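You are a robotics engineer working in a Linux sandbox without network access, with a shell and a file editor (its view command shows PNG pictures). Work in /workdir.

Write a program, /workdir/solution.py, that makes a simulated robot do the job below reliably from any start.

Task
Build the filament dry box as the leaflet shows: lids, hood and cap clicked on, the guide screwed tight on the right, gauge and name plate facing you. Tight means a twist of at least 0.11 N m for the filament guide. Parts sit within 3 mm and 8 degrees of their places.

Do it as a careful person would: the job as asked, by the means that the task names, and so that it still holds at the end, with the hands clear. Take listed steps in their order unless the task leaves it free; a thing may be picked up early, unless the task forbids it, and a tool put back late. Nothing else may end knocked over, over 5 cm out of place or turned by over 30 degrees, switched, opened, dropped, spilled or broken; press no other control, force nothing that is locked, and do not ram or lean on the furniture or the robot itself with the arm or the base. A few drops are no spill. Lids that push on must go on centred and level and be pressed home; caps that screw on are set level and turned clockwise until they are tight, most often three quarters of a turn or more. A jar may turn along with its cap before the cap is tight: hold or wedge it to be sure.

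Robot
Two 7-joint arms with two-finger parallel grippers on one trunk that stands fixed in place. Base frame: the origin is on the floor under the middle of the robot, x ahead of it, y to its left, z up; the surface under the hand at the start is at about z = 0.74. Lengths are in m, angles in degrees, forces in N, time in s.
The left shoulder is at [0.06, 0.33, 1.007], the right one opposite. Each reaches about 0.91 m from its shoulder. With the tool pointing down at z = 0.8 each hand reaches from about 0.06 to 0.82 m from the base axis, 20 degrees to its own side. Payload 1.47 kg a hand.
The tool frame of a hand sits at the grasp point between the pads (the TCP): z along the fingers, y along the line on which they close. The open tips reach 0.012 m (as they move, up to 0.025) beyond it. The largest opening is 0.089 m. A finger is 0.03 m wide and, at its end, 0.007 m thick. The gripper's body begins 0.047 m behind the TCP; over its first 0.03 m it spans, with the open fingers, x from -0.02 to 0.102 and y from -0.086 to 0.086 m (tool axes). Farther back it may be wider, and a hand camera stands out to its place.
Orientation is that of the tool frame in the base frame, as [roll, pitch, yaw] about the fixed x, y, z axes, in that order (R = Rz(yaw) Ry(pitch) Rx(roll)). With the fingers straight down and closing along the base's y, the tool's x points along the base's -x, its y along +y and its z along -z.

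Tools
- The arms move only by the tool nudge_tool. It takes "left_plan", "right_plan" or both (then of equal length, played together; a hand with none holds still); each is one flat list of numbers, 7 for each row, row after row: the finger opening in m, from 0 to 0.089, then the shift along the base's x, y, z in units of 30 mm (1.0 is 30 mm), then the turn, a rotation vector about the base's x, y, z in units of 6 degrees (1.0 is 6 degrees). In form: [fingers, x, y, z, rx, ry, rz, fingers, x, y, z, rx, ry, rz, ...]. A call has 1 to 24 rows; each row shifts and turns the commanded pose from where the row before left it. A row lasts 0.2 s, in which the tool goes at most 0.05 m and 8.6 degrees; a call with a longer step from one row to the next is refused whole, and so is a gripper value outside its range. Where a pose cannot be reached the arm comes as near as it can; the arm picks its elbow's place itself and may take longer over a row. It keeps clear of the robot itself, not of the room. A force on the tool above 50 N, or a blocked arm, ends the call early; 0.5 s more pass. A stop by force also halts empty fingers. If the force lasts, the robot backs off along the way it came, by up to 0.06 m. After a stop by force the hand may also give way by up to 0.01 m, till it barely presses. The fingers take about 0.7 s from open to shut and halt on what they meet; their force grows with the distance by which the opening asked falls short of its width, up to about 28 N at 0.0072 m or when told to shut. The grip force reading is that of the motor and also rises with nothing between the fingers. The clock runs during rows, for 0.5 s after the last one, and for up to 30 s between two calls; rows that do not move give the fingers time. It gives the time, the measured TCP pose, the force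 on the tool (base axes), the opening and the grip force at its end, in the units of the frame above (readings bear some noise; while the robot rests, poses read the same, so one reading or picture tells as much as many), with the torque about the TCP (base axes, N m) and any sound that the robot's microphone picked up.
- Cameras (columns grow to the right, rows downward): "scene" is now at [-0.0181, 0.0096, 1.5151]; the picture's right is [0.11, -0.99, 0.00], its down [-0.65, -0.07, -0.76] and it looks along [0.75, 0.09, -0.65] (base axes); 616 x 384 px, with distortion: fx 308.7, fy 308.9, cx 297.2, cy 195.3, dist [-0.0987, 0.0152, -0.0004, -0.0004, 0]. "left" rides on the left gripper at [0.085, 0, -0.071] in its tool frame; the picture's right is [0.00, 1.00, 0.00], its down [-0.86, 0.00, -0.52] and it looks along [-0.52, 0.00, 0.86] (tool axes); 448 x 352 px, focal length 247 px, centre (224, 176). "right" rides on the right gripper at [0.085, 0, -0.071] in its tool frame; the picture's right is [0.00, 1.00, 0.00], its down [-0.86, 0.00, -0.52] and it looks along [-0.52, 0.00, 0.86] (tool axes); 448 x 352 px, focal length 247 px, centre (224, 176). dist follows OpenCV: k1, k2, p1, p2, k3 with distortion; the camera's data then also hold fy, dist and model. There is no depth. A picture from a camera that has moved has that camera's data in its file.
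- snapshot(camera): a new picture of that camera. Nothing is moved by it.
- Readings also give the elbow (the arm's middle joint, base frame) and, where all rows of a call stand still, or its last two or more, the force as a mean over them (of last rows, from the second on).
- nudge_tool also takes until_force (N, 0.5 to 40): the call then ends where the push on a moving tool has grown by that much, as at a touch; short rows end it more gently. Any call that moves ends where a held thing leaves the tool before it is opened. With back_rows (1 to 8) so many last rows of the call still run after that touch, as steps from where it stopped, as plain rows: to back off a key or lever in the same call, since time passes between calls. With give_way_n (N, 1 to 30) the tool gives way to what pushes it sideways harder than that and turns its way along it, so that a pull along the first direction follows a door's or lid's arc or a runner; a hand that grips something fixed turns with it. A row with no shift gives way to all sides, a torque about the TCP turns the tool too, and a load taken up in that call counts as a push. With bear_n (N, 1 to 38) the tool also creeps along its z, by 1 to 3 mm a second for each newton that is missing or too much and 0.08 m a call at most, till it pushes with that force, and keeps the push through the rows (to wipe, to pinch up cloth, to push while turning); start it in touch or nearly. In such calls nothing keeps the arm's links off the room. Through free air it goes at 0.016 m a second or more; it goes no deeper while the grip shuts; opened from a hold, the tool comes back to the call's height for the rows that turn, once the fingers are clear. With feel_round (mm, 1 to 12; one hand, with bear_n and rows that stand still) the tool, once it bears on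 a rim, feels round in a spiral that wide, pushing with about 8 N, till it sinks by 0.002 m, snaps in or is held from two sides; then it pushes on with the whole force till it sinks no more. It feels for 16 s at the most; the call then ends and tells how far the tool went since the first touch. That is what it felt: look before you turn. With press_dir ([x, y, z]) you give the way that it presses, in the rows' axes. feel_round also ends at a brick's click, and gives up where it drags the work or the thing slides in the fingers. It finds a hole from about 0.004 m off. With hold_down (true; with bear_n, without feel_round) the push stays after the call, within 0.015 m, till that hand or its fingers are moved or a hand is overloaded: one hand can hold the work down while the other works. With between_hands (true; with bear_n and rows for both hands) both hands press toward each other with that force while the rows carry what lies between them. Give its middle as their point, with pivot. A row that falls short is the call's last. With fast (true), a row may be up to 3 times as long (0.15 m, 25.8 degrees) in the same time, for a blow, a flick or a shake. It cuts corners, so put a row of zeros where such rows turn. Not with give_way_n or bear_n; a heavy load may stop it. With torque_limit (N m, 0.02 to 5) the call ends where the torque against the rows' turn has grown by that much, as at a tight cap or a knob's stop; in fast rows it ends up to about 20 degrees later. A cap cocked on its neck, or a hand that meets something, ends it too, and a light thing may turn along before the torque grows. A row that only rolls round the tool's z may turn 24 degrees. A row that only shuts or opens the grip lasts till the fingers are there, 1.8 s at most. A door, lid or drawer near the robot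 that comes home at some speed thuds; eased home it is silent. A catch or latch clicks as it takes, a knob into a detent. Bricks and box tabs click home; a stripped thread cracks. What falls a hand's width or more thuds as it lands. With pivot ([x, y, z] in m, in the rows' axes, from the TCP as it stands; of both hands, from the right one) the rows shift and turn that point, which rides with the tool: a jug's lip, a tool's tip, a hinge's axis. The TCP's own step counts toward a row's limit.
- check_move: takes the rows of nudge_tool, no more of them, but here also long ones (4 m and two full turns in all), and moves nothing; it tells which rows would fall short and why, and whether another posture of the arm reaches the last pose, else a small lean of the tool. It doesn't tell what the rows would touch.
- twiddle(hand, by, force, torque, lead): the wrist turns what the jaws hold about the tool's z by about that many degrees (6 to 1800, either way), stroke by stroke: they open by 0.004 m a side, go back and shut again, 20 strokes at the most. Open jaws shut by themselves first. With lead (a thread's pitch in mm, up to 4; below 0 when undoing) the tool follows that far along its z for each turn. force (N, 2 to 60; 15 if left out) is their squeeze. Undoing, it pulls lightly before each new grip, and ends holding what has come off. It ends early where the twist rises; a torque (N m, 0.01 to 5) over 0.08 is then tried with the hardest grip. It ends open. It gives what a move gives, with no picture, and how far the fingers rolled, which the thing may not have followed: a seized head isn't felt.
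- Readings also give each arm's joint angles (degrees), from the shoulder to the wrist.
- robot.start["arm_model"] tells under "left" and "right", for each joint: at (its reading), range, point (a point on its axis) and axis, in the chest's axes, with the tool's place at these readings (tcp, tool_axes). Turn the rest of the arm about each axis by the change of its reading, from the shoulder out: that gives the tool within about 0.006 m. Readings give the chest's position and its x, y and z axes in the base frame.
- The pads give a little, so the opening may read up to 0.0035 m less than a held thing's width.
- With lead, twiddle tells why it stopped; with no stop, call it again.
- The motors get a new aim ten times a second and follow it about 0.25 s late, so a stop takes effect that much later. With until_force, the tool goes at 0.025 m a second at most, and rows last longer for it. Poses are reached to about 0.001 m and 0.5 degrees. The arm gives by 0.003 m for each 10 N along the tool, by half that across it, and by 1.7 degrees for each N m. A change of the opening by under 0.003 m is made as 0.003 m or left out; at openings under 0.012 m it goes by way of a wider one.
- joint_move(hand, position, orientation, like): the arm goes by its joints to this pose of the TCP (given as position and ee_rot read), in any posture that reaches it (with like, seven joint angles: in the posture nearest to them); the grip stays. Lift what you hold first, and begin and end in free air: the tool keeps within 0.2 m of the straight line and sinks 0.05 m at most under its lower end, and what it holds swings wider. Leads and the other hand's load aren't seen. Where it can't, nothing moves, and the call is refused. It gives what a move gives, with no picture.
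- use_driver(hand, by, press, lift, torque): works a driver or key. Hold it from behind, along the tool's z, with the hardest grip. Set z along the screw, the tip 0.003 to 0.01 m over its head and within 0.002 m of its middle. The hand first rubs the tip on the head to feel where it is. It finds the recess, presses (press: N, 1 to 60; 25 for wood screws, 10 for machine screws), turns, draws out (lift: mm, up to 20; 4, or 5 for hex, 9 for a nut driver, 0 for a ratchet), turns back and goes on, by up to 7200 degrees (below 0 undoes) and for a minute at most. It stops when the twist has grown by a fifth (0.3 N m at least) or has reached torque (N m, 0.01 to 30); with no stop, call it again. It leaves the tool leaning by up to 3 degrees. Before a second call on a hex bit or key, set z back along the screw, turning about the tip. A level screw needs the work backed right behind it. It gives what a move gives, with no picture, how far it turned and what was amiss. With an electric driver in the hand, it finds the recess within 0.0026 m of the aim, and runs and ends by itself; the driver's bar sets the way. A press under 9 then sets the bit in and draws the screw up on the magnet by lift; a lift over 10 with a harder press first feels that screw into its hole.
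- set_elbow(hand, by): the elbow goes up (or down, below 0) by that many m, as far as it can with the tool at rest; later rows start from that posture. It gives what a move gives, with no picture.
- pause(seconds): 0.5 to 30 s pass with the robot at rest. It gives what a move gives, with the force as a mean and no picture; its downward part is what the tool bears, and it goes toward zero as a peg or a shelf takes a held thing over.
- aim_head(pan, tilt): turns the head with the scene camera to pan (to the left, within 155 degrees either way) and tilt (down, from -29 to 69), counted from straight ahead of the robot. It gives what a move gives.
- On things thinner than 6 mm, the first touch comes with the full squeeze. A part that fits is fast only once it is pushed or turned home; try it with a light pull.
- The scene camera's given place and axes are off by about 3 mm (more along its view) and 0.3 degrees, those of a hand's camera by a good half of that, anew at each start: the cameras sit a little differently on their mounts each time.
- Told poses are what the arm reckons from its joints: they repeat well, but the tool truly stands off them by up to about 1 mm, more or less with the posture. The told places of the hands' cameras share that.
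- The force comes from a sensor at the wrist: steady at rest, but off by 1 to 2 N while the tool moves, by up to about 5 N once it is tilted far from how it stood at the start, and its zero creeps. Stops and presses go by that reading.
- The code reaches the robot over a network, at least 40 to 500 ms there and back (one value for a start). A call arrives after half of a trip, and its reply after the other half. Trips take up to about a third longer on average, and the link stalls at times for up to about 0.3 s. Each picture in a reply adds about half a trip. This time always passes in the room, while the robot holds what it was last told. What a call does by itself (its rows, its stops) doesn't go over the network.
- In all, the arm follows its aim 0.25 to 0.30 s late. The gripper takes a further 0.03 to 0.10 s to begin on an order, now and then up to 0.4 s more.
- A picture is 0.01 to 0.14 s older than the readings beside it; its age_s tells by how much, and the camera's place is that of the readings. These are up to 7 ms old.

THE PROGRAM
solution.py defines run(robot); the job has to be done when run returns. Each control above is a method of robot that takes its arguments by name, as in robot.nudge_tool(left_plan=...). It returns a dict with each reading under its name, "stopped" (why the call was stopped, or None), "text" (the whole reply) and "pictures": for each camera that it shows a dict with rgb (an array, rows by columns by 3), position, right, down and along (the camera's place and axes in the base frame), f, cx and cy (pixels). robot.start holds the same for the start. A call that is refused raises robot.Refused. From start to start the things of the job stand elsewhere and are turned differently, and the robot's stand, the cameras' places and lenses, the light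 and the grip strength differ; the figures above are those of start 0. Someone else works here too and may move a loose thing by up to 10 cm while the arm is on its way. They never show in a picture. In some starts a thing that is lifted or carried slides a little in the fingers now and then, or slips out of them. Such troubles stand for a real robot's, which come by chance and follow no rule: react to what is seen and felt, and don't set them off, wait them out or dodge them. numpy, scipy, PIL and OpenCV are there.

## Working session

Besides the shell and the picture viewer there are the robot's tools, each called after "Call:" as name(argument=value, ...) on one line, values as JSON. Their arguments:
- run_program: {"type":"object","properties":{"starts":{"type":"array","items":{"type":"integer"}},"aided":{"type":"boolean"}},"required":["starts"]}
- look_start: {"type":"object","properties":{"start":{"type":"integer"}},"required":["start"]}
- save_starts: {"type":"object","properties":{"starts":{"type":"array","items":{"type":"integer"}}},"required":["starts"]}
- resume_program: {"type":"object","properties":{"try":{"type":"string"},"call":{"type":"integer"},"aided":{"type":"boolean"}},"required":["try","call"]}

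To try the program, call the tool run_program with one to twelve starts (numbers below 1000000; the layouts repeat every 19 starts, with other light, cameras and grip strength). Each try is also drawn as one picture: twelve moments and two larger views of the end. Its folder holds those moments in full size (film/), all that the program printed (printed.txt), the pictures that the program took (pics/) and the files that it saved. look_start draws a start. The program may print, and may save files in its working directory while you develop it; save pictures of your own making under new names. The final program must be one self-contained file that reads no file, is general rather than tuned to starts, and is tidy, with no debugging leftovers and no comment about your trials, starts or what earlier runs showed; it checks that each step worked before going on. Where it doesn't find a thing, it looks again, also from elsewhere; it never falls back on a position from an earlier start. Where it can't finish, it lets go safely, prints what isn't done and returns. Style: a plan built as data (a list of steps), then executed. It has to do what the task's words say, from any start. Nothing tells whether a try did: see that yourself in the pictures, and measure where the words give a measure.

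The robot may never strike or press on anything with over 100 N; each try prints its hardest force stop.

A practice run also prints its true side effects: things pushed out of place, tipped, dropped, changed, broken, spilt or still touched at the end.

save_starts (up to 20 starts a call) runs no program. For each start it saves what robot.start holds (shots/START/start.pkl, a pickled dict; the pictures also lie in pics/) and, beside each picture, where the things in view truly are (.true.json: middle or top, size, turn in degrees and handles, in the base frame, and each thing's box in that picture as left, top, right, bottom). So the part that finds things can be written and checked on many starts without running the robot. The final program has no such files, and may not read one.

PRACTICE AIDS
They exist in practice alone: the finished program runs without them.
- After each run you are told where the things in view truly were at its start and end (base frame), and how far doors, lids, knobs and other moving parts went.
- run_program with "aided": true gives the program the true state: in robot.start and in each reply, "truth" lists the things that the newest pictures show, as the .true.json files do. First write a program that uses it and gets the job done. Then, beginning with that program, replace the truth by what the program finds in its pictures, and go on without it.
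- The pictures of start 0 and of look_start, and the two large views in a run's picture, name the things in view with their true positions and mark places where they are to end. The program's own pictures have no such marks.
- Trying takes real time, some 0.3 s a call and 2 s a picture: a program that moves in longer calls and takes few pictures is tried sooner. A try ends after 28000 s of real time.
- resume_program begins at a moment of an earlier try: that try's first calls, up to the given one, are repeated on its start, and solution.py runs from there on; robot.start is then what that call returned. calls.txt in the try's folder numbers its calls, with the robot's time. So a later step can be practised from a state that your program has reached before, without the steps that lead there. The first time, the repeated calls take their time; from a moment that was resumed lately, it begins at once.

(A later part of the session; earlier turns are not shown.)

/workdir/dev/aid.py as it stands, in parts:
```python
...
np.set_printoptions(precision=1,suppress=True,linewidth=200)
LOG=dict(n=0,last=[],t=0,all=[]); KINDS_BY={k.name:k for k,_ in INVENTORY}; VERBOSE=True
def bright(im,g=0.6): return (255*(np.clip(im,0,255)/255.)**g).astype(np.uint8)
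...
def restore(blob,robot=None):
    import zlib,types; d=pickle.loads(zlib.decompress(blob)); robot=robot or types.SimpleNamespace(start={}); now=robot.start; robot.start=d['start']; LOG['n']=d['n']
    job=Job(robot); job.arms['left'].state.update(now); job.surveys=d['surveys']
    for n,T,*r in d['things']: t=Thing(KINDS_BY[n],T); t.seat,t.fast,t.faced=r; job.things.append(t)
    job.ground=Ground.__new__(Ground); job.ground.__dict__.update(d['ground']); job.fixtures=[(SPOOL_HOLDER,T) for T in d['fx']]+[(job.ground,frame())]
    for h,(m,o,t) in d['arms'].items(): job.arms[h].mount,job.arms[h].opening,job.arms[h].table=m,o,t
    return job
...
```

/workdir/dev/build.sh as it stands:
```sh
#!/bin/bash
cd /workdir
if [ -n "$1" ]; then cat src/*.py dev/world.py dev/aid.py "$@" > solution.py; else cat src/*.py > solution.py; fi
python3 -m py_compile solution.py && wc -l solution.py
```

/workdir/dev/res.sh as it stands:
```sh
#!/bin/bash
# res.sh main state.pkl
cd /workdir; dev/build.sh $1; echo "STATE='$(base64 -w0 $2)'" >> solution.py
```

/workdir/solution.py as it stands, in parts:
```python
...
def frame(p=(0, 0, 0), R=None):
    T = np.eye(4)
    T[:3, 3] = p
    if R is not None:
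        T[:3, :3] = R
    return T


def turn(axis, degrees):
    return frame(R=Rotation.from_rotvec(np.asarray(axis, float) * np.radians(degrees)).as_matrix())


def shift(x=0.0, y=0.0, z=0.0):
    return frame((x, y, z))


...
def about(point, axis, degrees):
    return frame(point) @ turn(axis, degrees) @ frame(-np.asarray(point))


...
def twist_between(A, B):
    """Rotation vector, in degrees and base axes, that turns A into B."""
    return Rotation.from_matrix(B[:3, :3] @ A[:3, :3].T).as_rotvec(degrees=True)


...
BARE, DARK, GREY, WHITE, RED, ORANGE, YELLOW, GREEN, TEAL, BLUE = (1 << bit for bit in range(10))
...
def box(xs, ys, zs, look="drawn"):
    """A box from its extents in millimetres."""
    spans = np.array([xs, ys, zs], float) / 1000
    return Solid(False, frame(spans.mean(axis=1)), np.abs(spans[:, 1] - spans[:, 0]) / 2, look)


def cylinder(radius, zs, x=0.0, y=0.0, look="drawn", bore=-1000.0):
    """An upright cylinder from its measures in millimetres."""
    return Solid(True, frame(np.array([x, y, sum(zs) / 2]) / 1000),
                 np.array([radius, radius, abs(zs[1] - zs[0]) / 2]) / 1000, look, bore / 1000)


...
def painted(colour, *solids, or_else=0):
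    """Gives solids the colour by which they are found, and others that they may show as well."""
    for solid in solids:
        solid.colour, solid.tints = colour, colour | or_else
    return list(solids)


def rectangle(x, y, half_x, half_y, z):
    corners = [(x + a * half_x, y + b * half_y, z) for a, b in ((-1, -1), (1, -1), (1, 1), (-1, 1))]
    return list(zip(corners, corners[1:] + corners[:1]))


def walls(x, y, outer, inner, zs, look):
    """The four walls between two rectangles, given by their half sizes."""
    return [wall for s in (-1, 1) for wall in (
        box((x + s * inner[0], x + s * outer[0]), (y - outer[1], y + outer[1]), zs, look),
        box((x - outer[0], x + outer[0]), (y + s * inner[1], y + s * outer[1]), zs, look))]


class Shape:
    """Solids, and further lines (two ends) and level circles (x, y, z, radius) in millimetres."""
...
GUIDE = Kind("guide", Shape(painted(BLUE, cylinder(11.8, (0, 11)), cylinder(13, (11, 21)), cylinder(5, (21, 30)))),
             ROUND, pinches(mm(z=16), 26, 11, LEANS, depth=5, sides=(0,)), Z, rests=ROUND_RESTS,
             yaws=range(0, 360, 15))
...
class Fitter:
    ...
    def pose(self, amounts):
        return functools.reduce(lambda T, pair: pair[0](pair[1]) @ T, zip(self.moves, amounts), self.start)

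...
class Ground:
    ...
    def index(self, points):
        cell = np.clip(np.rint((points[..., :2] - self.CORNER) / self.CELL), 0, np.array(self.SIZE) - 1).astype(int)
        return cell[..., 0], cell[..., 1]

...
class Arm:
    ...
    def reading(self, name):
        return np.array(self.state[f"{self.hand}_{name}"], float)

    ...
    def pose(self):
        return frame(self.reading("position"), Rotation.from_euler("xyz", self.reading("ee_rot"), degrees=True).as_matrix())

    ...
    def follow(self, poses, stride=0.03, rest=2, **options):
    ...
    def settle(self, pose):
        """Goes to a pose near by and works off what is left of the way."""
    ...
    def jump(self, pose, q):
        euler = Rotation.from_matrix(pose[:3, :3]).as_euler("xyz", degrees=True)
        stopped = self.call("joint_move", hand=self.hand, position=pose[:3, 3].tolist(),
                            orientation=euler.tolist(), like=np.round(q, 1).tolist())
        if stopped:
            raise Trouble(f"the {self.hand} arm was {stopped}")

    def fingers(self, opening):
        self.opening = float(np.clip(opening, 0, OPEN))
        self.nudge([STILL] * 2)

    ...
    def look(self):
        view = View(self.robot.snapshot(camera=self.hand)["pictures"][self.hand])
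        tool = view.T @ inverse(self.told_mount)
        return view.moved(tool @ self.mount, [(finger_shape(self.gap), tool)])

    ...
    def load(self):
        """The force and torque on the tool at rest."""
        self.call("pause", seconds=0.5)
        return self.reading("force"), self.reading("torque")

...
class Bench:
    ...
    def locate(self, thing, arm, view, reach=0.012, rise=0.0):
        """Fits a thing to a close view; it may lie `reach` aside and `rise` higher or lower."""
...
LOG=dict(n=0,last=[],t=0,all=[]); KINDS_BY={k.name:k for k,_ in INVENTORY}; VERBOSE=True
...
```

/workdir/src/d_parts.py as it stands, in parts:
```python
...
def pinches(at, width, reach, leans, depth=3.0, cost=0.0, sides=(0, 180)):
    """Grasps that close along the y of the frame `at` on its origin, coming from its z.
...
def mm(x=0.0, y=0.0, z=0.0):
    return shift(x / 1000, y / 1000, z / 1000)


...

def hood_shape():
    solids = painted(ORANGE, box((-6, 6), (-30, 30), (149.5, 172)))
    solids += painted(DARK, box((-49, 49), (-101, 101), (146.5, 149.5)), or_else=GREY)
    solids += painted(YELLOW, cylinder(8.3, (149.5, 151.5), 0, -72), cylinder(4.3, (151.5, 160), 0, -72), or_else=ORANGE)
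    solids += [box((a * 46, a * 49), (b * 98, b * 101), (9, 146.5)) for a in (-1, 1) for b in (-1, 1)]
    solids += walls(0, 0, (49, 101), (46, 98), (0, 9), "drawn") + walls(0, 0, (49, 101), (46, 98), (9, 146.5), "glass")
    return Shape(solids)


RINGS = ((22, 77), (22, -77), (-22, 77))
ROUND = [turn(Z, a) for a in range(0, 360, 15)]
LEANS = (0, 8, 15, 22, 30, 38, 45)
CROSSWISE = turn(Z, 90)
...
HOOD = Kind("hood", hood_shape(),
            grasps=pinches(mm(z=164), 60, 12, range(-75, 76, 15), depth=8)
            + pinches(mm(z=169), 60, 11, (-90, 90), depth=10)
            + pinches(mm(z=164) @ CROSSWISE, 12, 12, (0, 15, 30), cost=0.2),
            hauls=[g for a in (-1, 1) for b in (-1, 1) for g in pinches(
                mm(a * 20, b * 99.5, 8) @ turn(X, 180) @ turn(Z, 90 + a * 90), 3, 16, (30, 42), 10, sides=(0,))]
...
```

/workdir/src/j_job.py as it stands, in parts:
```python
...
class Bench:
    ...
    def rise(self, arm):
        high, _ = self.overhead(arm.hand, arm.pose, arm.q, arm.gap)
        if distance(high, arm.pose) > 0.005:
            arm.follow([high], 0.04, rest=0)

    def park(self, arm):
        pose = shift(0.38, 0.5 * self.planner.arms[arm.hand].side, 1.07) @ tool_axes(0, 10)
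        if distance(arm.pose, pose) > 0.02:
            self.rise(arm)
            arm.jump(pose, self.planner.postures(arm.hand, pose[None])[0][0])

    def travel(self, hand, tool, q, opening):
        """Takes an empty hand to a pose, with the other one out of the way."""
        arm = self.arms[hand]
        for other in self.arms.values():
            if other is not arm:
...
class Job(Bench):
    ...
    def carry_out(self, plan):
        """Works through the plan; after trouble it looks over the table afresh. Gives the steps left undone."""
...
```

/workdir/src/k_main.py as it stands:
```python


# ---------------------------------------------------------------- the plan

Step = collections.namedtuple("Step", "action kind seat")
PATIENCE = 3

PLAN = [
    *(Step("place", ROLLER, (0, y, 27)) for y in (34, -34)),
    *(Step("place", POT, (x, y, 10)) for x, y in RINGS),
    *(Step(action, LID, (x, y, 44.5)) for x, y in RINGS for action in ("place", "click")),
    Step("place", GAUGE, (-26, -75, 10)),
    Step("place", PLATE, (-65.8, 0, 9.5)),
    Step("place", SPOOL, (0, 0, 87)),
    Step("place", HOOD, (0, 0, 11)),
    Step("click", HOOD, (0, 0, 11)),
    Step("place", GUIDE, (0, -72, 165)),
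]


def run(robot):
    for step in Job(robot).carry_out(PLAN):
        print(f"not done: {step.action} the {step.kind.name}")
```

View /tmp/s.png

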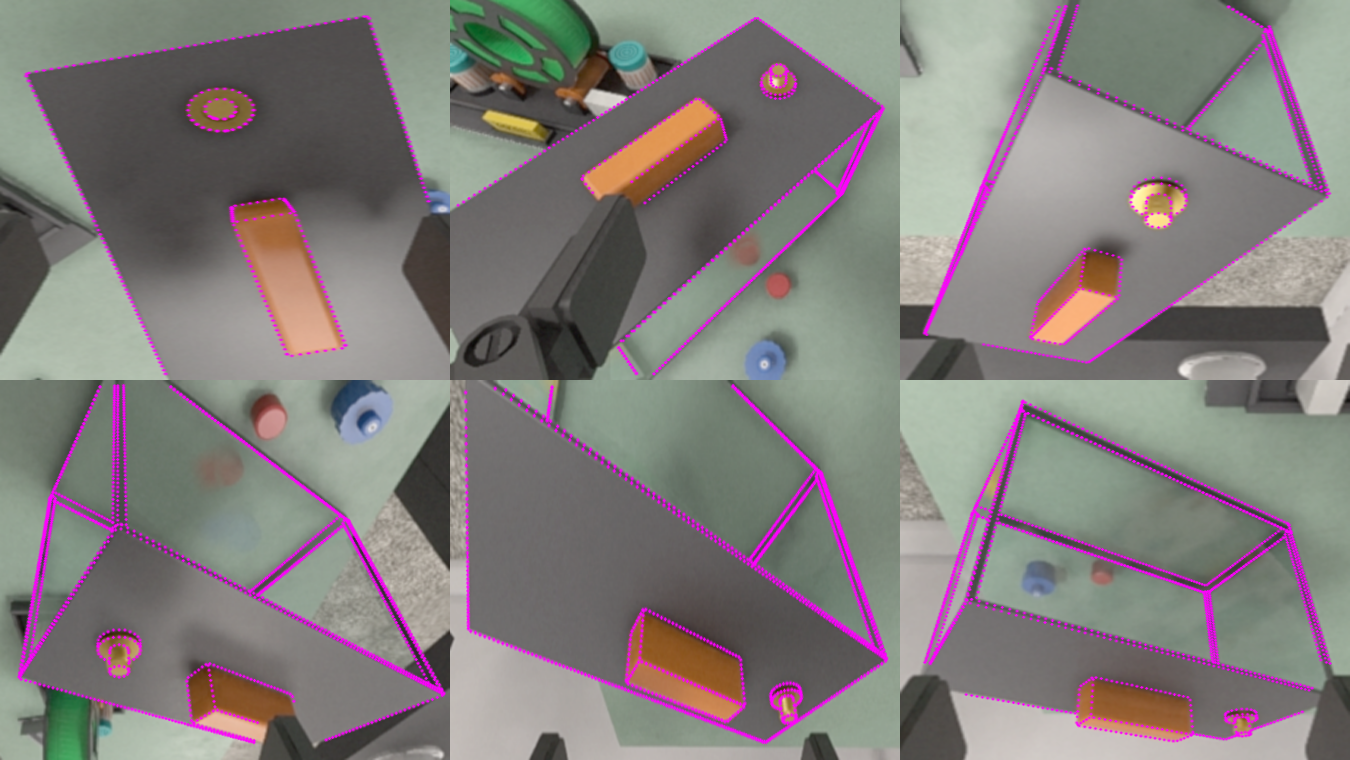

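```bash
cd /workdir; python3 - <<'E'
p='src/d_parts.py'; s=open(p).read()
old=s[s.index("def hood_shape():"):s.index("RINGS = ")]
new='''def hood_shape():
    outer, inner = (48.4, 100.3), (46.4, 98.3)
    solids = painted(ORANGE, box((-7.8, 7.8), (-29.2, 29.2), (149.6, 172)))
    solids += painted(DARK, box((-48.4, 48.4), (-100.3, 100.3), (147.6, 149.6)), or_else=GREY)
    solids += painted(YELLOW, cylinder(9, (149.6, 153), 0, -71.8), cylinder(4, (153, 163), 0, -71.8), or_else=ORANGE)
    solids += [box((a * 45.4, a * 48.4), (b * 97.3, b * 100.3), (9.5, 147.6)) for a in (-1, 1) for b in (-1, 1)]
    solids += walls(0, 0, outer, inner, (0, 9.5), "plain") + walls(0, 0, outer, inner, (9.5, 147.6), "glass")
    return Shape(solids, rectangle(0, 0, *outer, 0) + rectangle(0, 0, *outer, 9.5))


'''
s=s.replace(old,new)
s=s.replace("pinches(mm(z=164) @ CROSSWISE, 12, 12,","pinches(mm(z=164) @ CROSSWISE, 16, 12,")
open(p,'w').write(s)
p='src/j_job.py'; s=open(p).read()
s=s.replace('''            self.rise(arm)
            arm.jump(high, q)
''','''            self.rise(arm)
            try:
                arm.jump(high, q)
            except Trouble:
                self.park(arm)
                arm.jump(high, q)
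''')
open(p,'w').write(s)
E
sed -i 's/(0, -72, 165)/(0, -72, 167)/' src/k_main.py
cat > dev/m_hood.py <<'E'
def main(job):
    h=[t for t in job.things if t.kind is HOOD][0]; h.T=shift(.548,-.204,.74)@turn(Z,59); job.arms['right'].opening=.0716
    globals().__setitem__('PATIENCE',1)
    left=job.carry_out(PLAN); print('LEFT',[(s.action,s.kind.name) for s in left])
E
dev/res.sh dev/m_hood.py runs/015_start0/state_313.pkl; echo "STATE_N=353" >> solution.py; sed -i "s/LOG\['n'\]=d\['n'\]/LOG['n']=globals().get('STATE_N',d['n'])/" dev/aid.py solution.py
```

```text
1715 solution.py
```

Call:
resume_program(try="015_start0", call=353, aided=true)

```text
start 0: the program ran to its end; ended at 722 s after 66 calls; force stops 0; side effects: none; picture: runs/017_start0/film.png
truly, at the start (base frame, m): spool roller middle [0.478, 0.131, 0.763], turned -95.0 degrees; spool roller middle [0.473, 0.061, 0.763], turned -95.0 degrees; silica gel pot middle [0.621, 0.263, 0.76], turned 141.0 degrees; silica gel pot middle [0.621, 0.355, 0.76], turned 167.0 degrees; silica gel pot middle [0.776, -0.012, 0.76], turned 50.0 degrees; humidity gauge middle [0.479, -0.017, 0.756], turned 158.0 degrees; name plate middle [0.471, -0.158, 0.752], turned 4.0 degrees; sample spool middle [0.73, 0.197, 0.806], turned -74.0 degrees; gel pot lid middle [0.514, 0.253, 0.745], turned -49.0 degrees; gel pot lid middle [0.514, 0.312, 0.745], turned -88.0 degrees; gel pot lid middle [0.484, 0.386, 0.745], turned -168.0 degrees; clear hood middle [0.72, -0.271, 0.789], turned 43.0 degrees; filament guide middle [0.47, -0.269, 0.755], turned -162.0 degrees; dust cap middle [0.521, -0.264, 0.748], turned -90.0 degrees; roller holder middle [0.476, 0.097, 0.751], turned -95.0 degrees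; dry box foot middle [0.65, 0.0, 0.756], turned -90.0 degrees
truly, at the end (base frame, m): spool roller middle [0.66, -0.035, 0.767], turned -90.0 degrees; spool roller middle [0.66, 0.034, 0.767], turned -90.0 degrees; silica gel pot middle [0.682, -0.077, 0.77], turned 112.0 degrees; silica gel pot middle [0.638, 0.077, 0.77], turned 138.0 degrees; humidity gauge middle [0.633, -0.076, 0.766], turned 90.0 degrees; name plate middle [0.594, 0.0, 0.762], turned -91.0 degrees; sample spool middle [0.66, 0.0, 0.827], turned -90.0 degrees; gel pot lid middle [0.682, 0.077, 0.79], turned -81.0 degrees; gel pot lid middle [0.682, -0.077, 0.79], turned -132.0 degrees; gel pot lid middle [0.638, 0.077, 0.79], turned 162.0 degrees; clear hood middle [0.66, 0.0, 0.836], turned -90.0 degrees; filament guide middle [0.66, -0.072, 0.922], turned -132.0 degrees; dust cap middle [0.521, -0.264, 0.748], turned -90.0 degrees; dry box foot middle [0.65, 0.0, 0.756], turned -90.0 degrees; roller holder middle [0.476, 0.096, 0.751], turned -95.0 degrees; spool holder middle [0.73, 0.197, 0.753], turned -74.0 degrees
```

```bash
cd /workdir; cut -c1-170 runs/017_start0/log.txt | sed 's/ q \[.*//'
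```

```text
   #354 pause l t613 p [ 380.1  499.9 1069.9] F [-0.2, 0.0, 0.5] M [0.02, 0.0, -0.01] g 0.0557 0.0  
== place hood 354 612.9 cpu 0
 #354 plan hood r6 lean 15 open 0.084/0.072
   #355 nudge r t619 p [603.1 -28.4 947.7] F [0.3, 0.6, 0.7] M [-0.1, 0.08, -0.01] g 0.0883 0.0  
   #356 nudge r t620 p [603.2 -28.4 947.5] F [0.3, 0.4, 0.1] M [-0.06, 0.04, 0.0] g 0.0883 0.1  
 #357 locate foot moved [-1.6 -1.5  0.2] [ 0.   0.  -0.2] s0.61/0.58 L0.43 err [-0.7 -1.2  0.1] tilt 0 yaw -0.1
   #358 nudge r t623 p [ 536.9 -221.5  978.8] F [0.9, 0.4, 0.1] M [-0.06, 0.13, 0.03] g 0.0883 0.0  
 #359 locate hood moved [-0.3  0.   0.2] [0.  0.  0.3] s0.79/0.95 L0.61 err [-0.3  0.   0.2] tilt 0 yaw 0.3
 #359 plan hood r6 lean 15 open 0.084/0.072
   #360 nudge r t625 p [ 538.1 -221.4  978.9] F [0.7, 0.3, 0.4] M [-0.05, 0.12, 0.04] g 0.0836 0.0  
   #361 nudge r t628 p [ 545.6 -206.6  920.1] F [0.6, 0.2, 0.5] M [-0.03, 0.1, 0.03] g 0.0836 0.0  
 #362 locate hood moved [ 0.5  0.  -1. ] [0. 0. 0.] s0.67/0.93 L0.60 err [ 0.2  0.1 -0.8] tilt 0 yaw 0.3
   #363 nudge r t630 p [ 547.2 -206.6  916.2] F [0.7, 0.3, 0.5] M [-0.06, 0.11, 0.04] g 0.0836 0.2  
   #364 nudge r t632 p [ 547.1 -206.8  916.3] F [0.0, 0.2, 0.6] M [-0.09, -0.01, 0.03] g 0.06 28.0  
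   #365 nudge r t637 p [657.1  -0.2 988.2] F [-0.2, 0.3, -3.1] M [-0.03, -0.02, 0.0] g 0.06 28.0  
   #366 nudge r t638 p [657.3  -0.4 988.1] F [-0.2, 0.4, -3.2] M [-0.05, -0.02, -0.01] g 0.06 27.8  
 #367 held hood moved [-1.  -0.4 -1.2] [-0.4  0.1  0.1] s0.73/0.91 L0.53 err [-0.9 -0.  -1.1] tilt 0 yaw -0.5
   #368 nudge r t640 p [656.5  -1.3 988.2] F [0.2, 0.2, -3.0] M [-0.03, 0.04, 0.0] g 0.06 28.1  
   #369 pause r t641 p [656.5  -1.3 988.2] F [0.2, 0.2, -3.0] M [-0.03, 0.04, 0.0] g 0.06 27.4  
   #370 nudge r t646 p [656.5  -2.  928.5] F [0.2, 0.4, -2.2] M [-0.07, -0.03, 0.01] g 0.06 27.9 STOP 
   #371 pause r t647 p [656.6  -1.9 928.5] F [0.2, 0.3, -2.6] M [-0.08, -0.03, 0.0] g 0.06 27.8  
 #371 down hood tool-goal [-0.   0.1 -0. ] in foot [-0.1  0.7 11. ]
   #372 nudge r t648 p [656.5  -1.9 928.5] F [-0.2, 0.3, -0.2] M [-0.03, -0.03, 0.0] g 0.0716 0.0  
   #373 nudge r t650 p [639.3  -1.8 991.4] F [-0.1, 0.3, -0.2] M [-0.04, -0.03, 0.0] g 0.0716 0.0  
 #374 locate hood moved [-0.3  0.7 -0.8] [ 0.   0.  -0.1] s0.71/0.95 L0.49 err [-1.  -0.5 -0.4] tilt 0 yaw -0.3
 #374 result hood [-0.3  0.7 10.2]
   #375 pause r t652 p [639.4  -1.9 991.3] F [-0.2, 0.3, -0.3] M [-0.04, -0.04, 0.0] g 0.0716 0.0  
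== click hood 375 651.9 cpu 3
   #376 nudge r t654 p [ 642.6   -4.9 1016. ] F [-0.2, 0.5, -0.2] M [-0.07, -0.03, -0.02] g 0.0597 0.0  
 #377 locate hood moved [ 0.1 -0.5  0.1] [ 0.   0.  -0.1] s0.76/0.91 L0.47 err [-0.9 -1.  -0.3] tilt 0 yaw -0.3
   #378 nudge r t656 p [ 642.6   -4.8 1015.9] F [-0.1, 0.5, -0.2] M [-0.07, -0.02, -0.02] g 0.0 22.8  
   #379 nudge r t658 p [664.1   0.8 957.6] F [0.0, 0.4, -0.1] M [-0.05, -0.01, -0.01] g 0.0 23.1  
   #380 nudge r t659 p [664.1   0.5 955.4] F [-0.1, 0.3, -0.1] M [-0.04, -0.01, 0.0] g 0.0 22.7  
   #381 nudge r t660 p [665.3   0.5 954.2] F [0.0, 0.4, 0.0] M [-0.05, -0.01, 0.0] g 0.0 23.2  
   #382 pause r t662 p [665.3   0.5 954.2] F [0.0, 0.3, 0.1] M [-0.04, 0.0, 0.0] g 0.0 22.7  
   #383 nudge r t663 p [665.5   0.3 951.5] F [0.0, 0.3, 0.5] M [-0.08, 0.01, -0.01] g 0.0 22.6 STOP 
   #384 pause r t664 p [665.5   0.4 951.5] F [0.1, 0.3, 0.0] M [-0.07, 0.01, -0.01] g 0.0 23.4  
   #385 nudge r t665 p [665.8   0.7 951.5] F [-0.7, 0.0, 4.1] M [-0.09, 0.05, 0.01] g 0.0 21.9  
   #386 nudge r t667 p [665.4   0.6 951.4] F [0.5, 0.6, 7.4] M [-0.1, 0.03, -0.01] g 0.0 21.4  
   #387 nudge r t668 p [665.4   0.7 951.4] F [-0.4, -0.1, 11.5] M [-0.11, 0.06, -0.01] g 0.0 22.2  
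   #388 nudge r t669 p [665.1   0.6 951.4] F [0.6, 0.3, 15.7] M [-0.06, 0.11, 0.0] g 0.0 22.0  
   #389 nudge r t671 p [665.    0.6 951.3] F [0.3, -0.2, 19.5] M [-0.09, 0.1, 0.0] g 0.0 22.4  
   #390 nudge r t672 p [664.8   0.7 951.2] F [0.5, 0.2, 23.1] M [-0.07, 0.09, -0.01] g 0.0 22.0  
   #391 nudge r t674 p [664.8   0.7 951.2] F [-0.3, -0.5, 27.4] M [-0.11, 0.15, 0.0] g 0.0 21.6  
   #392 nudge r t675 p [664.4  -0.1 950.2] F [0.0, -0.2, 30.6] M [-0.13, 0.13, -0.02] g 0.0 21.6  HEARD snap
   #393 nudge r t677 p [663.8  -0.1 950.2] F [0.1, -0.1, 1.9] M [-0.08, -0.02, -0.01] g 0.0 22.1  
 #393 pressed hood [-0.9 -0.6 -4.4] 1
   #394 nudge r t678 p [ 642.1   -5.9 1011.2] F [0.1, 0.4, 0.0] M [-0.05, 0.01, -0.01] g 0.0 22.4  
   #395 pause r t680 p [ 642.1   -5.9 1011.1] F [0.1, 0.3, 0.1] M [-0.04, 0.02, -0.01] g 0.0 22.7  
== place guide 395 679.5 cpu 4
 #395 plan guide l3 lean 22 open 0.050/0.038
   #396 nudge r t681 p [ 642.2   -5.7 1033. ] F [-0.2, 0.3, 0.3] M [-0.04, -0.01, -0.01] g 0.0 23.3  
   #397 joint r t683 p [ 379.7 -500.4 1069.4] F [-0.3, 0.3, 0.0] M [-0.04, -0.03, 0.01] g 0.0 22.8  
   #398 joint l t686 p [ 453.8 -242.7 1032.7] F [-0.3, 0.0, 0.5] M [0.04, -0.01, 0.02] g 0.0557 0.1  
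   #399 nudge l t689 p [ 453.2 -244.   833.6] F [-0.3, 0.0, 0.6] M [0.04, 0.0, 0.01] g 0.0887 0.1  
 #400 locate guide moved [2.2 0.6 0. ] [0. 0. 0.] s0.69/1.00 L0.65 err [ 1.2 -0.8  0. ] tilt 0
 #400 plan guide l3 lean 22 open 0.050/0.038
   #401 nudge l t691 p [ 455.  -242.9  834.6] F [-0.4, 0.1, 0.6] M [0.03, -0.03, 0.02] g 0.0496 0.0  
   #402 nudge l t695 p [ 466.7 -262.4  777. ] F [-0.8, 0.2, 0.5] M [0.02, -0.08, 0.04] g 0.0496 0.0  
 #403 locate guide moved [-0.1  0.2 -0.1] [0. 0. 0.] s0.57/1.00 L0.66 err [ 1.2 -0.6 -0. ] tilt 0
   #404 nudge l t696 p [ 467.8 -263.1  774. ] F [-0.6, 0.2, 0.5] M [0.01, -0.05, 0.02] g 0.0496 0.1  
   #405 nudge l t698 p [ 467.9 -263.   774. ] F [-0.6, 0.1, 0.6] M [0.05, -0.07, 0.04] g 0.0256 28.1  
   #406 nudge l t703 p [652.9 -69.3 957.8] F [-0.5, 0.1, 0.4] M [0.02, -0.02, 0.0] g 0.0256 27.6  
   #407 nudge l t704 p [652.8 -69.4 957.8] F [-0.5, 0.0, 0.2] M [0.02, -0.03, 0.01] g 0.0256 27.5  
 #408 held guide moved [0.7 0.  0.1] [0.  0.3 0. ] s0.60/0.77 L0.63 err [ 1.7 -1.   0.3] tilt 0
 #408 locate hood moved [ 2.3 -0.1 -0.2] [0.  0.  0.2] s0.82/0.51 L0.23 err [ 1.3 -1.   0.4] tilt 0 yaw -0.1
   #409 nudge l t706 p [654.8 -68.9 957.6] F [-0.4, 0.0, 0.6] M [0.04, 0.0, 0.01] g 0.0256 28.3  
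   #410 pause l t707 p [654.8 -68.9 957.6] F [-0.6, 0.0, 0.5] M [0.04, -0.04, 0.02] g 0.0256 27.4  
   #411 nudge l t709 p [654.6 -69.7 944.6] F [-0.8, 0.3, 0.4] M [0.03, 0.0, 0.01] g 0.0256 27.5 STOP 
   #412 pause l t710 p [654.9 -69.9 944.9] F [-0.4, -0.1, 0.5] M [0.06, 0.0, 0.01] g 0.0256 27.3  
   #413 nudge l t713 p [654.4 -69.3 944.4] F [-1.7, 0.9, 3.9] M [0.07, 0.05, 0.01] g 0.0256 28.5  
   #414 nudge l t716 p [654.4 -69.2 941.1] F [-0.2, 0.3, -0.8] M [-0.04, -0.05, -0.02] g 0.0256 27.6  
   #415 nudge l t717 p [654.6 -69.3 940.8] F [-0.6, -0.1, 0.6] M [0.06, -0.02, 0.01] g 0.0256 27.1 STOP 
   #416 pause l t718 p [654.6 -69.3 940.8] F [-0.4, 0.0, 0.6] M [0.04, 0.01, 0.01] g 0.0256 28.0  
 #416 down guide tool-goal [-0.1  0.3  0.2] in foot [  0.1 -71.7 167.2]
   #417 nudge l t720 p [654.6 -69.3 940.9] F [-0.4, -0.1, 0.6] M [0.05, 0.0, 0.01] g 0.0384 0.1  
   #418 nudge l t722 p [ 633.8  -57.5 1001.3] F [-0.5, 0.0, 0.5] M [0.04, -0.02, 0.01] g 0.0384 0.1  
 #419 locate hood moved [-0.1 -0.5 -0.3] [ 0.  0. -0.] s0.77/0.66 L0.22 err [ 1.2 -1.5  0.1] tilt 0 yaw -0.1
 #419 locate guide moved [0.  0.5 1.5] [0. 0. 0.] s0.76/1.00 L0.67 err [ 1.6 -1.2  1.3] tilt 0
 #419 result guide [  0.  -71.5 168.5]
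LEFT []
```

```bash
cd /workdir; cat runs/017_start0/calls.txt | tail -8 | cut -c1-150; cat > dev/m_screw.py <<'E'
def main(job):
    arm=job.arms['left']; arm.opening=.014
    g=[t for t in job.things if t.kind is GUIDE][0]; g.T=shift(.6612,-.073,.907)
    job.locate(g,arm,arm.look(),.003); c=g.centre
    def tq():
        F,M=arm.reading('force'),arm.reading('torque'); return M[2]+np.cross(arm.pose[:3,3]-c,F)[2]
    home=arm.pose; total=0; arm.load(); zero=tq(); at=0
    for stroke in range(16):
        while at>-40:
            at-=10; arm.follow([about(c,Z,at+5)@home,about(c,Z,at)@home],rest=3); total+=10
            print(f'turn {total} tq {tq()-zero:.3f} F',arm.reading('force'),'ang',twist_between(home,arm.pose))
            if tq()-zero>0.2: break
        if tq()-zero>0.2: break
        arm.fingers(.038); at=40; arm.follow([about(c,Z,a)@home for a in range(-35,41,5)],rest=3)
        job.locate(g,arm,arm.look(),.003); print([t for t in LOG['last'] if 'guide' in t['name'] or 'foot' in t['name']]); home=frame((g.centre-c)*[1,1,0])@home; c=g.centre
        arm.settle(about(c,Z,at)@home); arm.load(); zero=tq(); arm.fingers(.014)
    arm.fingers(.038); arm.follow([shift(z=.05)@arm.pose]); arm.look(); print(LOG['last'])
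E
dev/res.sh dev/m_screw.py runs/017_start0/state_395.pkl; echo "STATE_N=416" >> solution.py
```

```text
412 710.1 s pause
413 713.1 s nudge_tool
414 716.1 s nudge_tool
415 717.2 s nudge_tool
416 718.3 s pause
417 719.5 s nudge_tool
418 721.5 s nudge_tool
419 721.5 s snapshot
1728 solution.py
```

Call:
resume_program(try="017_start0", call=416, aided=true)

```text
start 0: the program ran to its end; ended at 718 s after 1 calls; force stops 0; side effects: drybox guide is still touched; picture: runs/018_start0/film.png
truly, at the start (base frame, m): spool roller middle [0.478, 0.131, 0.763], turned -95.0 degrees; spool roller middle [0.473, 0.061, 0.763], turned -95.0 degrees; silica gel pot middle [0.621, 0.263, 0.76], turned 141.0 degrees; silica gel pot middle [0.621, 0.355, 0.76], turned 167.0 degrees; silica gel pot middle [0.776, -0.012, 0.76], turned 50.0 degrees; humidity gauge middle [0.479, -0.017, 0.756], turned 158.0 degrees; name plate middle [0.471, -0.158, 0.752], turned 4.0 degrees; sample spool middle [0.73, 0.197, 0.806], turned -74.0 degrees; gel pot lid middle [0.514, 0.253, 0.745], turned -49.0 degrees; gel pot lid middle [0.514, 0.312, 0.745], turned -88.0 degrees; gel pot lid middle [0.484, 0.386, 0.745], turned -168.0 degrees; clear hood middle [0.72, -0.271, 0.789], turned 43.0 degrees; filament guide middle [0.47, -0.269, 0.755], turned -162.0 degrees; dust cap middle [0.521, -0.264, 0.748], turned -90.0 degrees; roller holder middle [0.476, 0.097, 0.751], turned -95.0 degrees; dry box foot middle [0.65, 0.0, 0.756], turned -90.0 degrees
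truly, at the end (base frame, m): spool roller middle [0.66, -0.035, 0.767], turned -90.0 degrees; silica gel pot middle [0.682, -0.077, 0.77], turned 112.0 degrees; silica gel pot middle [0.638, 0.077, 0.77], turned 138.0 degrees; humidity gauge middle [0.633, -0.076, 0.766], turned 90.0 degrees; name plate middle [0.594, 0.0, 0.762], turned -91.0 degrees; sample spool middle [0.66, 0.0, 0.827], turned -90.0 degrees; gel pot lid middle [0.682, 0.077, 0.79], turned -81.0 degrees; gel pot lid middle [0.682, -0.077, 0.79], turned -132.0 degrees; gel pot lid middle [0.638, 0.077, 0.79], turned 162.0 degrees; clear hood middle [0.66, 0.0, 0.836], turned -90.0 degrees; filament guide middle [0.66, -0.072, 0.922], turned -132.0 degrees; dust cap middle [0.521, -0.264, 0.748], turned -90.0 degrees; dry box foot middle [0.65, 0.0, 0.756], turned -90.0 degrees; roller holder middle [0.476, 0.096, 0.751], turned -95.0 degrees; spool holder middle [0.73, 0.197, 0.753], turned -74.0 degrees; dry box leaflet middle [0.984, 0.06, 0.873], turned -88.0 degrees
G['last'],things=world(self),i=self.things.index(thing),table=self.arms[LOG['h']].table),open(f'{n:03d}_{what}_{k.name[:4]}.pkl','wb'))
                                                                                                                                             ~~~^^^^^
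KeyError: 'h'
```

```bash
cd /workdir; grep -v '^   #' runs/018_start0/log.txt | cut -c1-420 | awk '/^turn/{printf "%s:%s(%s %s %s) ",$2,$4,$6,$7,$8;next}{print "\n"$0}' | cut -c1-500; grep -c HEARD runs/018_start0/log.txt; tail -8 runs/018_start0/log.txt | cut -c1-170
```

```text
 #417 locate guide moved [0.4 0.2 0. ] [0. 0. 0.] s0.59/0.77 L0.64 err [ 1.6 -0.8  0. ] tilt 0

Traceback (most recent call last):

  File "solution.py", line 1709, in run

    main(job)

    ~~~~^^^^^

  File "solution.py", line 1715, in main

    job.locate(g,arm,arm.look(),.003); c=g.centre

    ~~~~~~~~~~^^^^^^^^^^^^^^^^^^^^^^^

  File "solution.py", line 1360, in locate

    self.note("locate", thing, view, *fit, self.resembles(thing, arm, view, fit.T))

    ~~~~~~~~~^^^^^^^^^^^^^^^^^^^^^^^^^^^^^^^^^^^^^^^^^^^^^^^^^^^^^^^^^^^^^^^^^^^^^^

  File "solution.py", line 1674, in note

    if SAVE: pickle.dump(dict(view=pack(view),pose=T,ref=ref,truth=LOG['last'],things=world(self),i=self.things.index(thing),table=self.arms[LOG['h']].table),open(f'{n:03d}_{what}_{k.name[:4]}.pkl','wb'))

                                                                                                                                             ~~~^^^^^

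KeyError: 'h'
0
    ~~~~~~~~~~^^^^^^^^^^^^^^^^^^^^^^^
  File "solution.py", line 1360, in locate
    self.note("locate", thing, view, *fit, self.resembles(thing, arm, view, fit.T))
    ~~~~~~~~~^^^^^^^^^^^^^^^^^^^^^^^^^^^^^^^^^^^^^^^^^^^^^^^^^^^^^^^^^^^^^^^^^^^^^^
  File "solution.py", line 1674, in note
    if SAVE: pickle.dump(dict(view=pack(view),pose=T,ref=ref,truth=LOG['last'],things=world(self),i=self.things.index(thing),table=self.arms[LOG['h']].table),open(f'{n:03
                                                                                                                                             ~~~^^^^^
KeyError: 'h'
```

```bash
cd /workdir; sed -i "s/LOG=dict(n=0,last=\[\],t=0,all=\[\])/LOG=dict(n=0,last=[],t=0,all=[],h='left')/" dev/aid.py; sed -i "s/print(\[t for t in LOG\['last'\] if 'guide' in t\['name'\] or 'foot' in t\['name'\]\])/print([(t['centre'],t['yaw']) for t in LOG['last'] if 'guide' in t['name'] or 'hood' in t['name']])/" dev/m_screw.py; dev/res.sh dev/m_screw.py runs/017_start0/state_395.pkl; echo "STATE_N=416" >> solution.py
```

```text
1728 solution.py
```

Call:
resume_program(try="017_start0", call=416, aided=true)

```text
start 0: the program ran to its end; ended at 1085 s after 228 calls; force stops 0; side effects: none; picture: runs/019_start0/film.png
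truly, at the start (base frame, m): spool roller middle [0.478, 0.131, 0.763], turned -95.0 degrees; spool roller middle [0.473, 0.061, 0.763], turned -95.0 degrees; silica gel pot middle [0.621, 0.263, 0.76], turned 141.0 degrees; silica gel pot middle [0.621, 0.355, 0.76], turned 167.0 degrees; silica gel pot middle [0.776, -0.012, 0.76], turned 50.0 degrees; humidity gauge middle [0.479, -0.017, 0.756], turned 158.0 degrees; name plate middle [0.471, -0.158, 0.752], turned 4.0 degrees; sample spool middle [0.73, 0.197, 0.806], turned -74.0 degrees; gel pot lid middle [0.514, 0.253, 0.745], turned -49.0 degrees; gel pot lid middle [0.514, 0.312, 0.745], turned -88.0 degrees; gel pot lid middle [0.484, 0.386, 0.745], turned -168.0 degrees; clear hood middle [0.72, -0.271, 0.789], turned 43.0 degrees; filament guide middle [0.47, -0.269, 0.755], turned -162.0 degrees; dust cap middle [0.521, -0.264, 0.748], turned -90.0 degrees; roller holder middle [0.476, 0.097, 0.751], turned -95.0 degrees; dry box foot middle [0.65, 0.0, 0.756], turned -90.0 degrees
truly, at the end (base frame, m): spool roller middle [0.668, -0.031, 0.767], turned -86.0 degrees; spool roller middle [0.662, 0.037, 0.767], turned -86.0 degrees; silica gel pot middle [0.692, -0.072, 0.77], turned 117.0 degrees; silica gel pot middle [0.637, 0.078, 0.77], turned 142.0 degrees; humidity gauge middle [0.644, -0.073, 0.766], turned 94.0 degrees; name plate middle [0.599, -0.002, 0.762], turned -86.0 degrees; sample spool middle [0.665, 0.003, 0.827], turned -86.0 degrees; gel pot lid middle [0.681, 0.082, 0.79], turned -77.0 degrees; gel pot lid middle [0.692, -0.072, 0.79], turned -128.0 degrees; gel pot lid middle [0.637, 0.078, 0.79], turned 167.0 degrees; clear hood middle [0.665, 0.003, 0.836], turned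 -86.0 degrees; filament guide middle [0.67, -0.069, 0.918], turned 148.0 degrees; dust cap middle [0.521, -0.264, 0.748], turned -90.0 degrees; dry box foot middle [0.655, 0.002, 0.756], turned -86.0 degrees; roller holder middle [0.476, 0.096, 0.751], turned -95.0 degrees; spool holder middle [0.73, 0.197, 0.753], turned -74.0 degrees
```

```bash
cd /workdir; grep -v '^   #' runs/019_start0/log.txt | cut -c1-220 | awk '/^turn/{printf "%s:%s(%s %s %s) ",$2,$4,$6,$7,$8;next}{print "\n"$0}' | cut -c1-500 | grep -v '^$'; grep -c HEARD runs/019_start0/log.txt; tail -8 runs/019_start0/log.txt | cut -c1-170
```

```text
 #417 locate guide moved [ 0.4  0.2 -0. ] [0. 0. 0.] s0.59/0.77 L0.64 err [ 1.6 -0.8 -0. ] tilt 0
10:0.012([-0.6 -0.2 0.7]) 20:0.033([-3.3 0.4 0.8]) 30:0.010([-3.7 0. 0.7]) 40:0.022([-3.7 -0.1 0.7]) 
 #425 locate guide moved [-0.4  0.6  0.1] [0. 0. 0.] s0.60/1.00 L0.67 err [ 1.2 -0.2  0. ] tilt 0
[([0.66, 0.0, 0.836], -90.0), ([0.66, -0.072, 0.922], -172.0)]
50:0.021([-4.8 3.4 0.6]) 60:0.029([-3.6 2.9 0.3]) 70:0.031([-3.3 3.1 0.6]) 80:0.021([-4.1 2.8 -0.3]) 90:0.045([-4. 1.5 -0.1]) 100:0.014([-4.7 1.5 -1.4]) 110:0.053([-0.8 0.7 -7.5]) 120:0.060([-0.6 0.8 -7.5]) 
 #439 locate guide moved [ 1.5 -1.5  0. ] [0. 0. 0.] s0.63/1.00 L0.67 err [1.7 0.3 1.1] tilt 0
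[([0.661, -0.002, 0.836], -90.0), ([0.661, -0.074, 0.921], 108.0)]
130:0.008([-4.3 2.6 1.2]) 140:0.031([-2.9 0.2 0.7]) 150:0.006([-4.2 1.5 0.6]) 160:0.009([-3.2 0.1 -1.2]) 170:0.027([-1.8 -1.7 -2.9]) 180:0.043([ 0.4 -3.4) 190:0.067([-0.3 -3.7 -2.9]) 200:0.046([ 1.2 -4.4) 
 #453 locate guide moved [ 1.  -0.3 -0.1] [0. 0. 0.] s0.63/1.00 L0.67 err [ 1.8 -0.   1. ] tilt 0
[([0.661, -0.002, 0.836], -89.0), ([0.662, -0.074, 0.921], 28.0)]
210:0.001([0.8 2.6 0.5]) 220:-0.017([3.3 0.6 0.7]) 230:0.000([3.6 0.5 0.5]) 240:0.020([ 3.8 -2.2) 250:0.037([-1.7 -3. 0.8]) 260:0.062([-2.4 -5. 0.5]) 270:0.066([ 0.8 -7.2) 280:0.063([ 1.2 -6.9) 
 #467 locate guide moved [ 0.4  1.7 -0.1] [0. 0. 0.] s0.62/1.00 L0.66 err [ 2.2 -0.3  0.9] tilt 0
[([0.661, 0.0, 0.836], -89.0), ([0.662, -0.072, 0.921], -23.0)]
290:-0.006([-2. 1.9 1.) 300:0.030([-3.6 2.9 1.1]) 310:0.024([-2.6 1.4 1.) 320:0.018([-3.1 1.6 0.7]) 330:0.053([-4.2 0.5 0.2]) 340:0.050([-3. -1.1 0.6]) 350:0.058([-3.2 -2.9 0.5]) 360:0.074([-1.2 -5.5 0.5]) 
 #481 locate guide moved [ 0.9 -0.  -0.2] [0. 0. 0.] s0.62/0.98 L0.66 err [2.1 0.7 1.7] tilt 0
[([0.662, -0.001, 0.836], -89.0), ([0.663, -0.073, 0.92], -92.0)]
370:0.010([-0.2 -0.1 2.8]) 380:-0.003([0. 0.3 3.) 390:0.047([ 1.1 -1.3) 400:0.053([ 2.5 -3.) 410:0.055([ 3.3 -4.1) 420:0.038([ 2.6 -5.) 430:0.075([ 1.9 -6.5) 440:0.078([-0.1 -8.5 3.5]) 
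 #495 locate guide moved [-1.   0.3 -0.1] [0. 0. 0.] s0.58/0.89 L0.65 err [ 2.1 -0.   1.6] tilt 0
[([0.661, 0.0, 0.836], -89.0), ([0.662, -0.072, 0.92], -92.0)]
450:0.003([0.4 0. 0.5]) 460:0.062([ 1.9 -2.5) 470:0.086([ 0.5 -3.) 480:0.092([-0.7 -3.4 -0.3]) 490:0.096([-0.9 -4.2 -0.5]) 500:0.100([-1.7 -5.1 -0.1]) 510:0.085([-0.9 -6.3 0.6]) 520:0.104([-1.6 -6.4 0.5]) 
 #510 locate guide moved [ 1.2 -0.7 -0.1] [0. 0. 0.] s0.59/0.89 L0.65 err [2.4 0.2 1.5] tilt 0
[([0.662, -0.001, 0.836], -89.0), ([0.663, -0.073, 0.92], -91.0)]
530:0.002([1.3 2.4 0.6]) 540:0.024([3.1 0.5 0.5]) 550:0.014([ 2.6 -0.8) 560:0.030([-1.8 -2.4 -0.9]) 570:0.060([-1.1 -3.8 -1.5]) 580:0.049([-1.2 -4.4 -0.3]) 590:0.053([-1.6 -5.4 0.6]) 600:0.082([-2.4 -6. -0.9]) 
 #525 locate guide moved [ 0.4 -0.6 -0.1] [0. 0. 0.] s0.61/0.90 L0.65 err [1.8 0.6 1.4] tilt 0
[([0.662, -0.002, 0.836], -88.0), ([0.664, -0.074, 0.92], -121.0)]
610:0.018([-2.5 2.6 1.2]) 620:0.018([-3.5 1.9 1.3]) 630:0.055([-2.7 1.4 1.1]) 640:0.039([-2.8 1.4 0.8]) 650:0.031([-3.5 0.5 0.9]) 660:0.053([-2.8 -1.6 0.7]) 670:0.099([-2.7 -3.2 0.4]) 680:0.079([-1.8 -5.7 0.3]) 
 #539 locate guide moved [ 0.8 -0.3 -0.1] [0. 0. 0.] s0.62/1.00 L0.66 err [1.5 0.3 1.3] tilt 0
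[([0.662, -0.002, 0.836], -88.0), ([0.665, -0.074, 0.92], 161.0)]
690:0.017([0. 0.2 0.7]) 700:0.024([-0.5 0.7 2.8]) 710:0.032([ 0.4 -0.5) 720:0.036([ 1.5 -1.6) 730:0.042([ 0.8 -2.5) 740:0.075([ 1.4 -5.4) 750:0.088([ 0.3 -6.2) 760:0.096([-1.3 -6.4 2.4]) 
 #553 locate guide moved [-0.8  0.  -0.1] [0. 0. 0.] s0.59/0.89 L0.65 err [1.7 0.3 1.2] tilt 0
[([0.662, -0.002, 0.836], -88.0), ([0.664, -0.074, 0.92], 154.0)]
770:0.018([-2.2 2.9 1.3]) 780:0.014([-2.2 2.7 0.8]) 790:0.019([-2.9 1.2 0.6]) 800:0.063([-3. 1.1 -1.1]) 810:0.073([-2.1 -2.1 -2.8]) 820:0.107([-1.5 -3.4 -3.3]) 830:0.073([-0.5 -4.3 -3.) 840:0.076([ 0.9 -4.1) 
 #567 locate guide moved [ 1.7  0.4 -0.2] [0. 0. 0.] s0.65/1.00 L0.66 err [ 1.4 -0.3  1. ] tilt 0
[([0.663, -0.001, 0.836], -88.0), ([0.666, -0.073, 0.92], 74.0)]
850:0.015([-2.8 2.9 2.5]) 860:0.013([-5. 3.7 2.8]) 870:0.039([-3.2 2.1 2.5]) 880:0.044([-2.4 0.2 3.4]) 890:0.049([-3.2 -1.2 3.9]) 900:0.053([-1.8 -2.7 2.8]) 910:0.079([-2.7 -3.6 3.1]) 920:0.032([-0.9 -6.9 3.1]) 
 #582 locate guide moved [ 0.3 -0.1 -0.1] [0. 0. 0.] s0.60/1.00 L0.66 err [ 1.7 -0.4  0.9] tilt 0
[([0.663, -0.001, 0.836], -87.0), ([0.666, -0.073, 0.92], 56.0)]
930:-0.019([-0.3 1. 0.9]) 940:-0.006([2.2 0.5 0.7]) 950:0.011([ 1.3 -2.1) 960:0.061([ 2.1 -4.) 970:0.094([ 1.2 -5.4) 980:0.083([ 1. -5.9) 990:0.071([ 1.9 -6.4) 1000:0.082([ 2.1 -7.) 
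 #596 locate guide moved [ 1.2  1.5 -0.1] [0. 0. 0.] s0.63/1.00 L0.67 err [1.9 0.1 1.7] tilt 0
[([0.663, 0.0, 0.836], -87.0), ([0.667, -0.072, 0.919], -24.0)]
1010:0.027([2.1 1.8 1.1]) 1020:-0.007([2.3 2. 1.) 1030:0.063([3.9 0. 0.9]) 1040:0.013([ 3.6 -0.4) 1050:0.043([ 1.2 -2.3) 1060:0.060([-0.7 -4. 0.8]) 1070:0.095([-2. -6. 0.6]) 1080:0.052([ 1.5 -5.1) 
 #610 locate guide moved [ 2.6  4.  -0.2] [0. 0. 0.] s0.58/1.00 L0.66 err [1.5 0.1 1.5] tilt 0
[([0.664, 0.004, 0.836], -86.0), ([0.67, -0.068, 0.919], -103.0)]
1090:0.002([-1.5 2.6 1.3]) 1100:0.053([-1.4 2.8 0.8]) 1110:0.044([-0.7 2.8 -0.8]) 1120:0.038([-0.6 0.9 -2.9]) 1130:0.059([-0.8 -0.5 -4.3]) 1140:0.051([-0.8 -0.8 -4.7]) 1150:0.096([-0.4 -2.4 -2.9]) 1160:0.102([-1.7 -2.9 -2.4]) 
 #624 locate guide moved [ 1.3 -0.6 -0.2] [0. 0. 0.] s0.61/1.00 L0.66 err [ 1.7 -0.5  1.3] tilt 0
[([0.665, 0.003, 0.836], -85.0), ([0.671, -0.068, 0.919], 177.0)]
1170:0.008([-3.2 3. 2.3]) 1180:0.033([-2.7 2.8 2.5]) 1190:0.018([0.3 0.4 3.1]) 1200:0.066([-0.9 1.1 4.9]) 1210:0.069([ 2. -2.3) 1220:0.083([ 0.9 -2.9) 1230:0.093([ 2.5 -4.9) 1240:0.081([ 0.1 -6.7) 
 #638 locate guide moved [-0.6 -0.1 -0.2] [0. 0. 0.] s0.57/0.98 L0.66 err [2.2 0.4 2.1] tilt 0
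[([0.665, 0.003, 0.836], -86.0), ([0.67, -0.069, 0.918], 148.0)]
[{'name': 'spool roller', 'centre': [0.668, -0.031, 0.767], 'size': [0.028, 0.028, 0.068], 'yaw': -86.0, 'tilt': 90, 'foot_top_z': [0.751, 0.782]}, {'name': 'spool roller', 'centre': [0.662, 0.037, 0.767], 'size': [0.028
0
 #638 locate guide moved [-0.6 -0.1 -0.2] [0. 0. 0.] s0.57/0.98 L0.66 err [2.2 0.4 2.1] tilt 0
[([0.665, 0.003, 0.836], -86.0), ([0.67, -0.069, 0.918], 148.0)]
   #639 nudge l t1080 p [664.7 -70.5 940.3] F [-0.4, 0.1, 1.0] M [-0.01, 0.04, -0.04] g 0.0376 0.2   q [ 44  43  -9  66 -13  57  53]
   #640 pause l t1081 p [664.7 -70.3 940.3] F [-0.6, 0.0, 0.8] M [0.01, -0.01, -0.03] g 0.0376 0.1   q [ 44  43  -9  66 -13  57  53]
   #641 nudge l t1082 p [664.7 -70.  940.4] F [-1.2, 1.4, 1.2] M [0.0, 0.0, -0.02] g 0.026 27.8   q [ 44  43  -9  66 -13  57  53]
   #642 nudge l t1083 p [664.3 -70.7 940.4] F [-0.5, 0.1, 0.9] M [0.0, 0.0, -0.04] g 0.0376 0.0   q [ 44  43  -9  66 -13  57  53]
   #643 nudge l t1084 p [664.4 -70.3 991.1] F [-0.4, -0.1, 1.1] M [0.02, 0.02, -0.02] g 0.0376 0.0   q [ 43  42  -9  59 -12  64  51]
[{'name': 'spool roller', 'centre': [0.668, -0.031, 0.767], 'size': [0.028, 0.028, 0.068], 'yaw': -86.0, 'tilt': 90, 'foot_top_z': [0.751, 0.782]}, {'name': 'spool roller
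```

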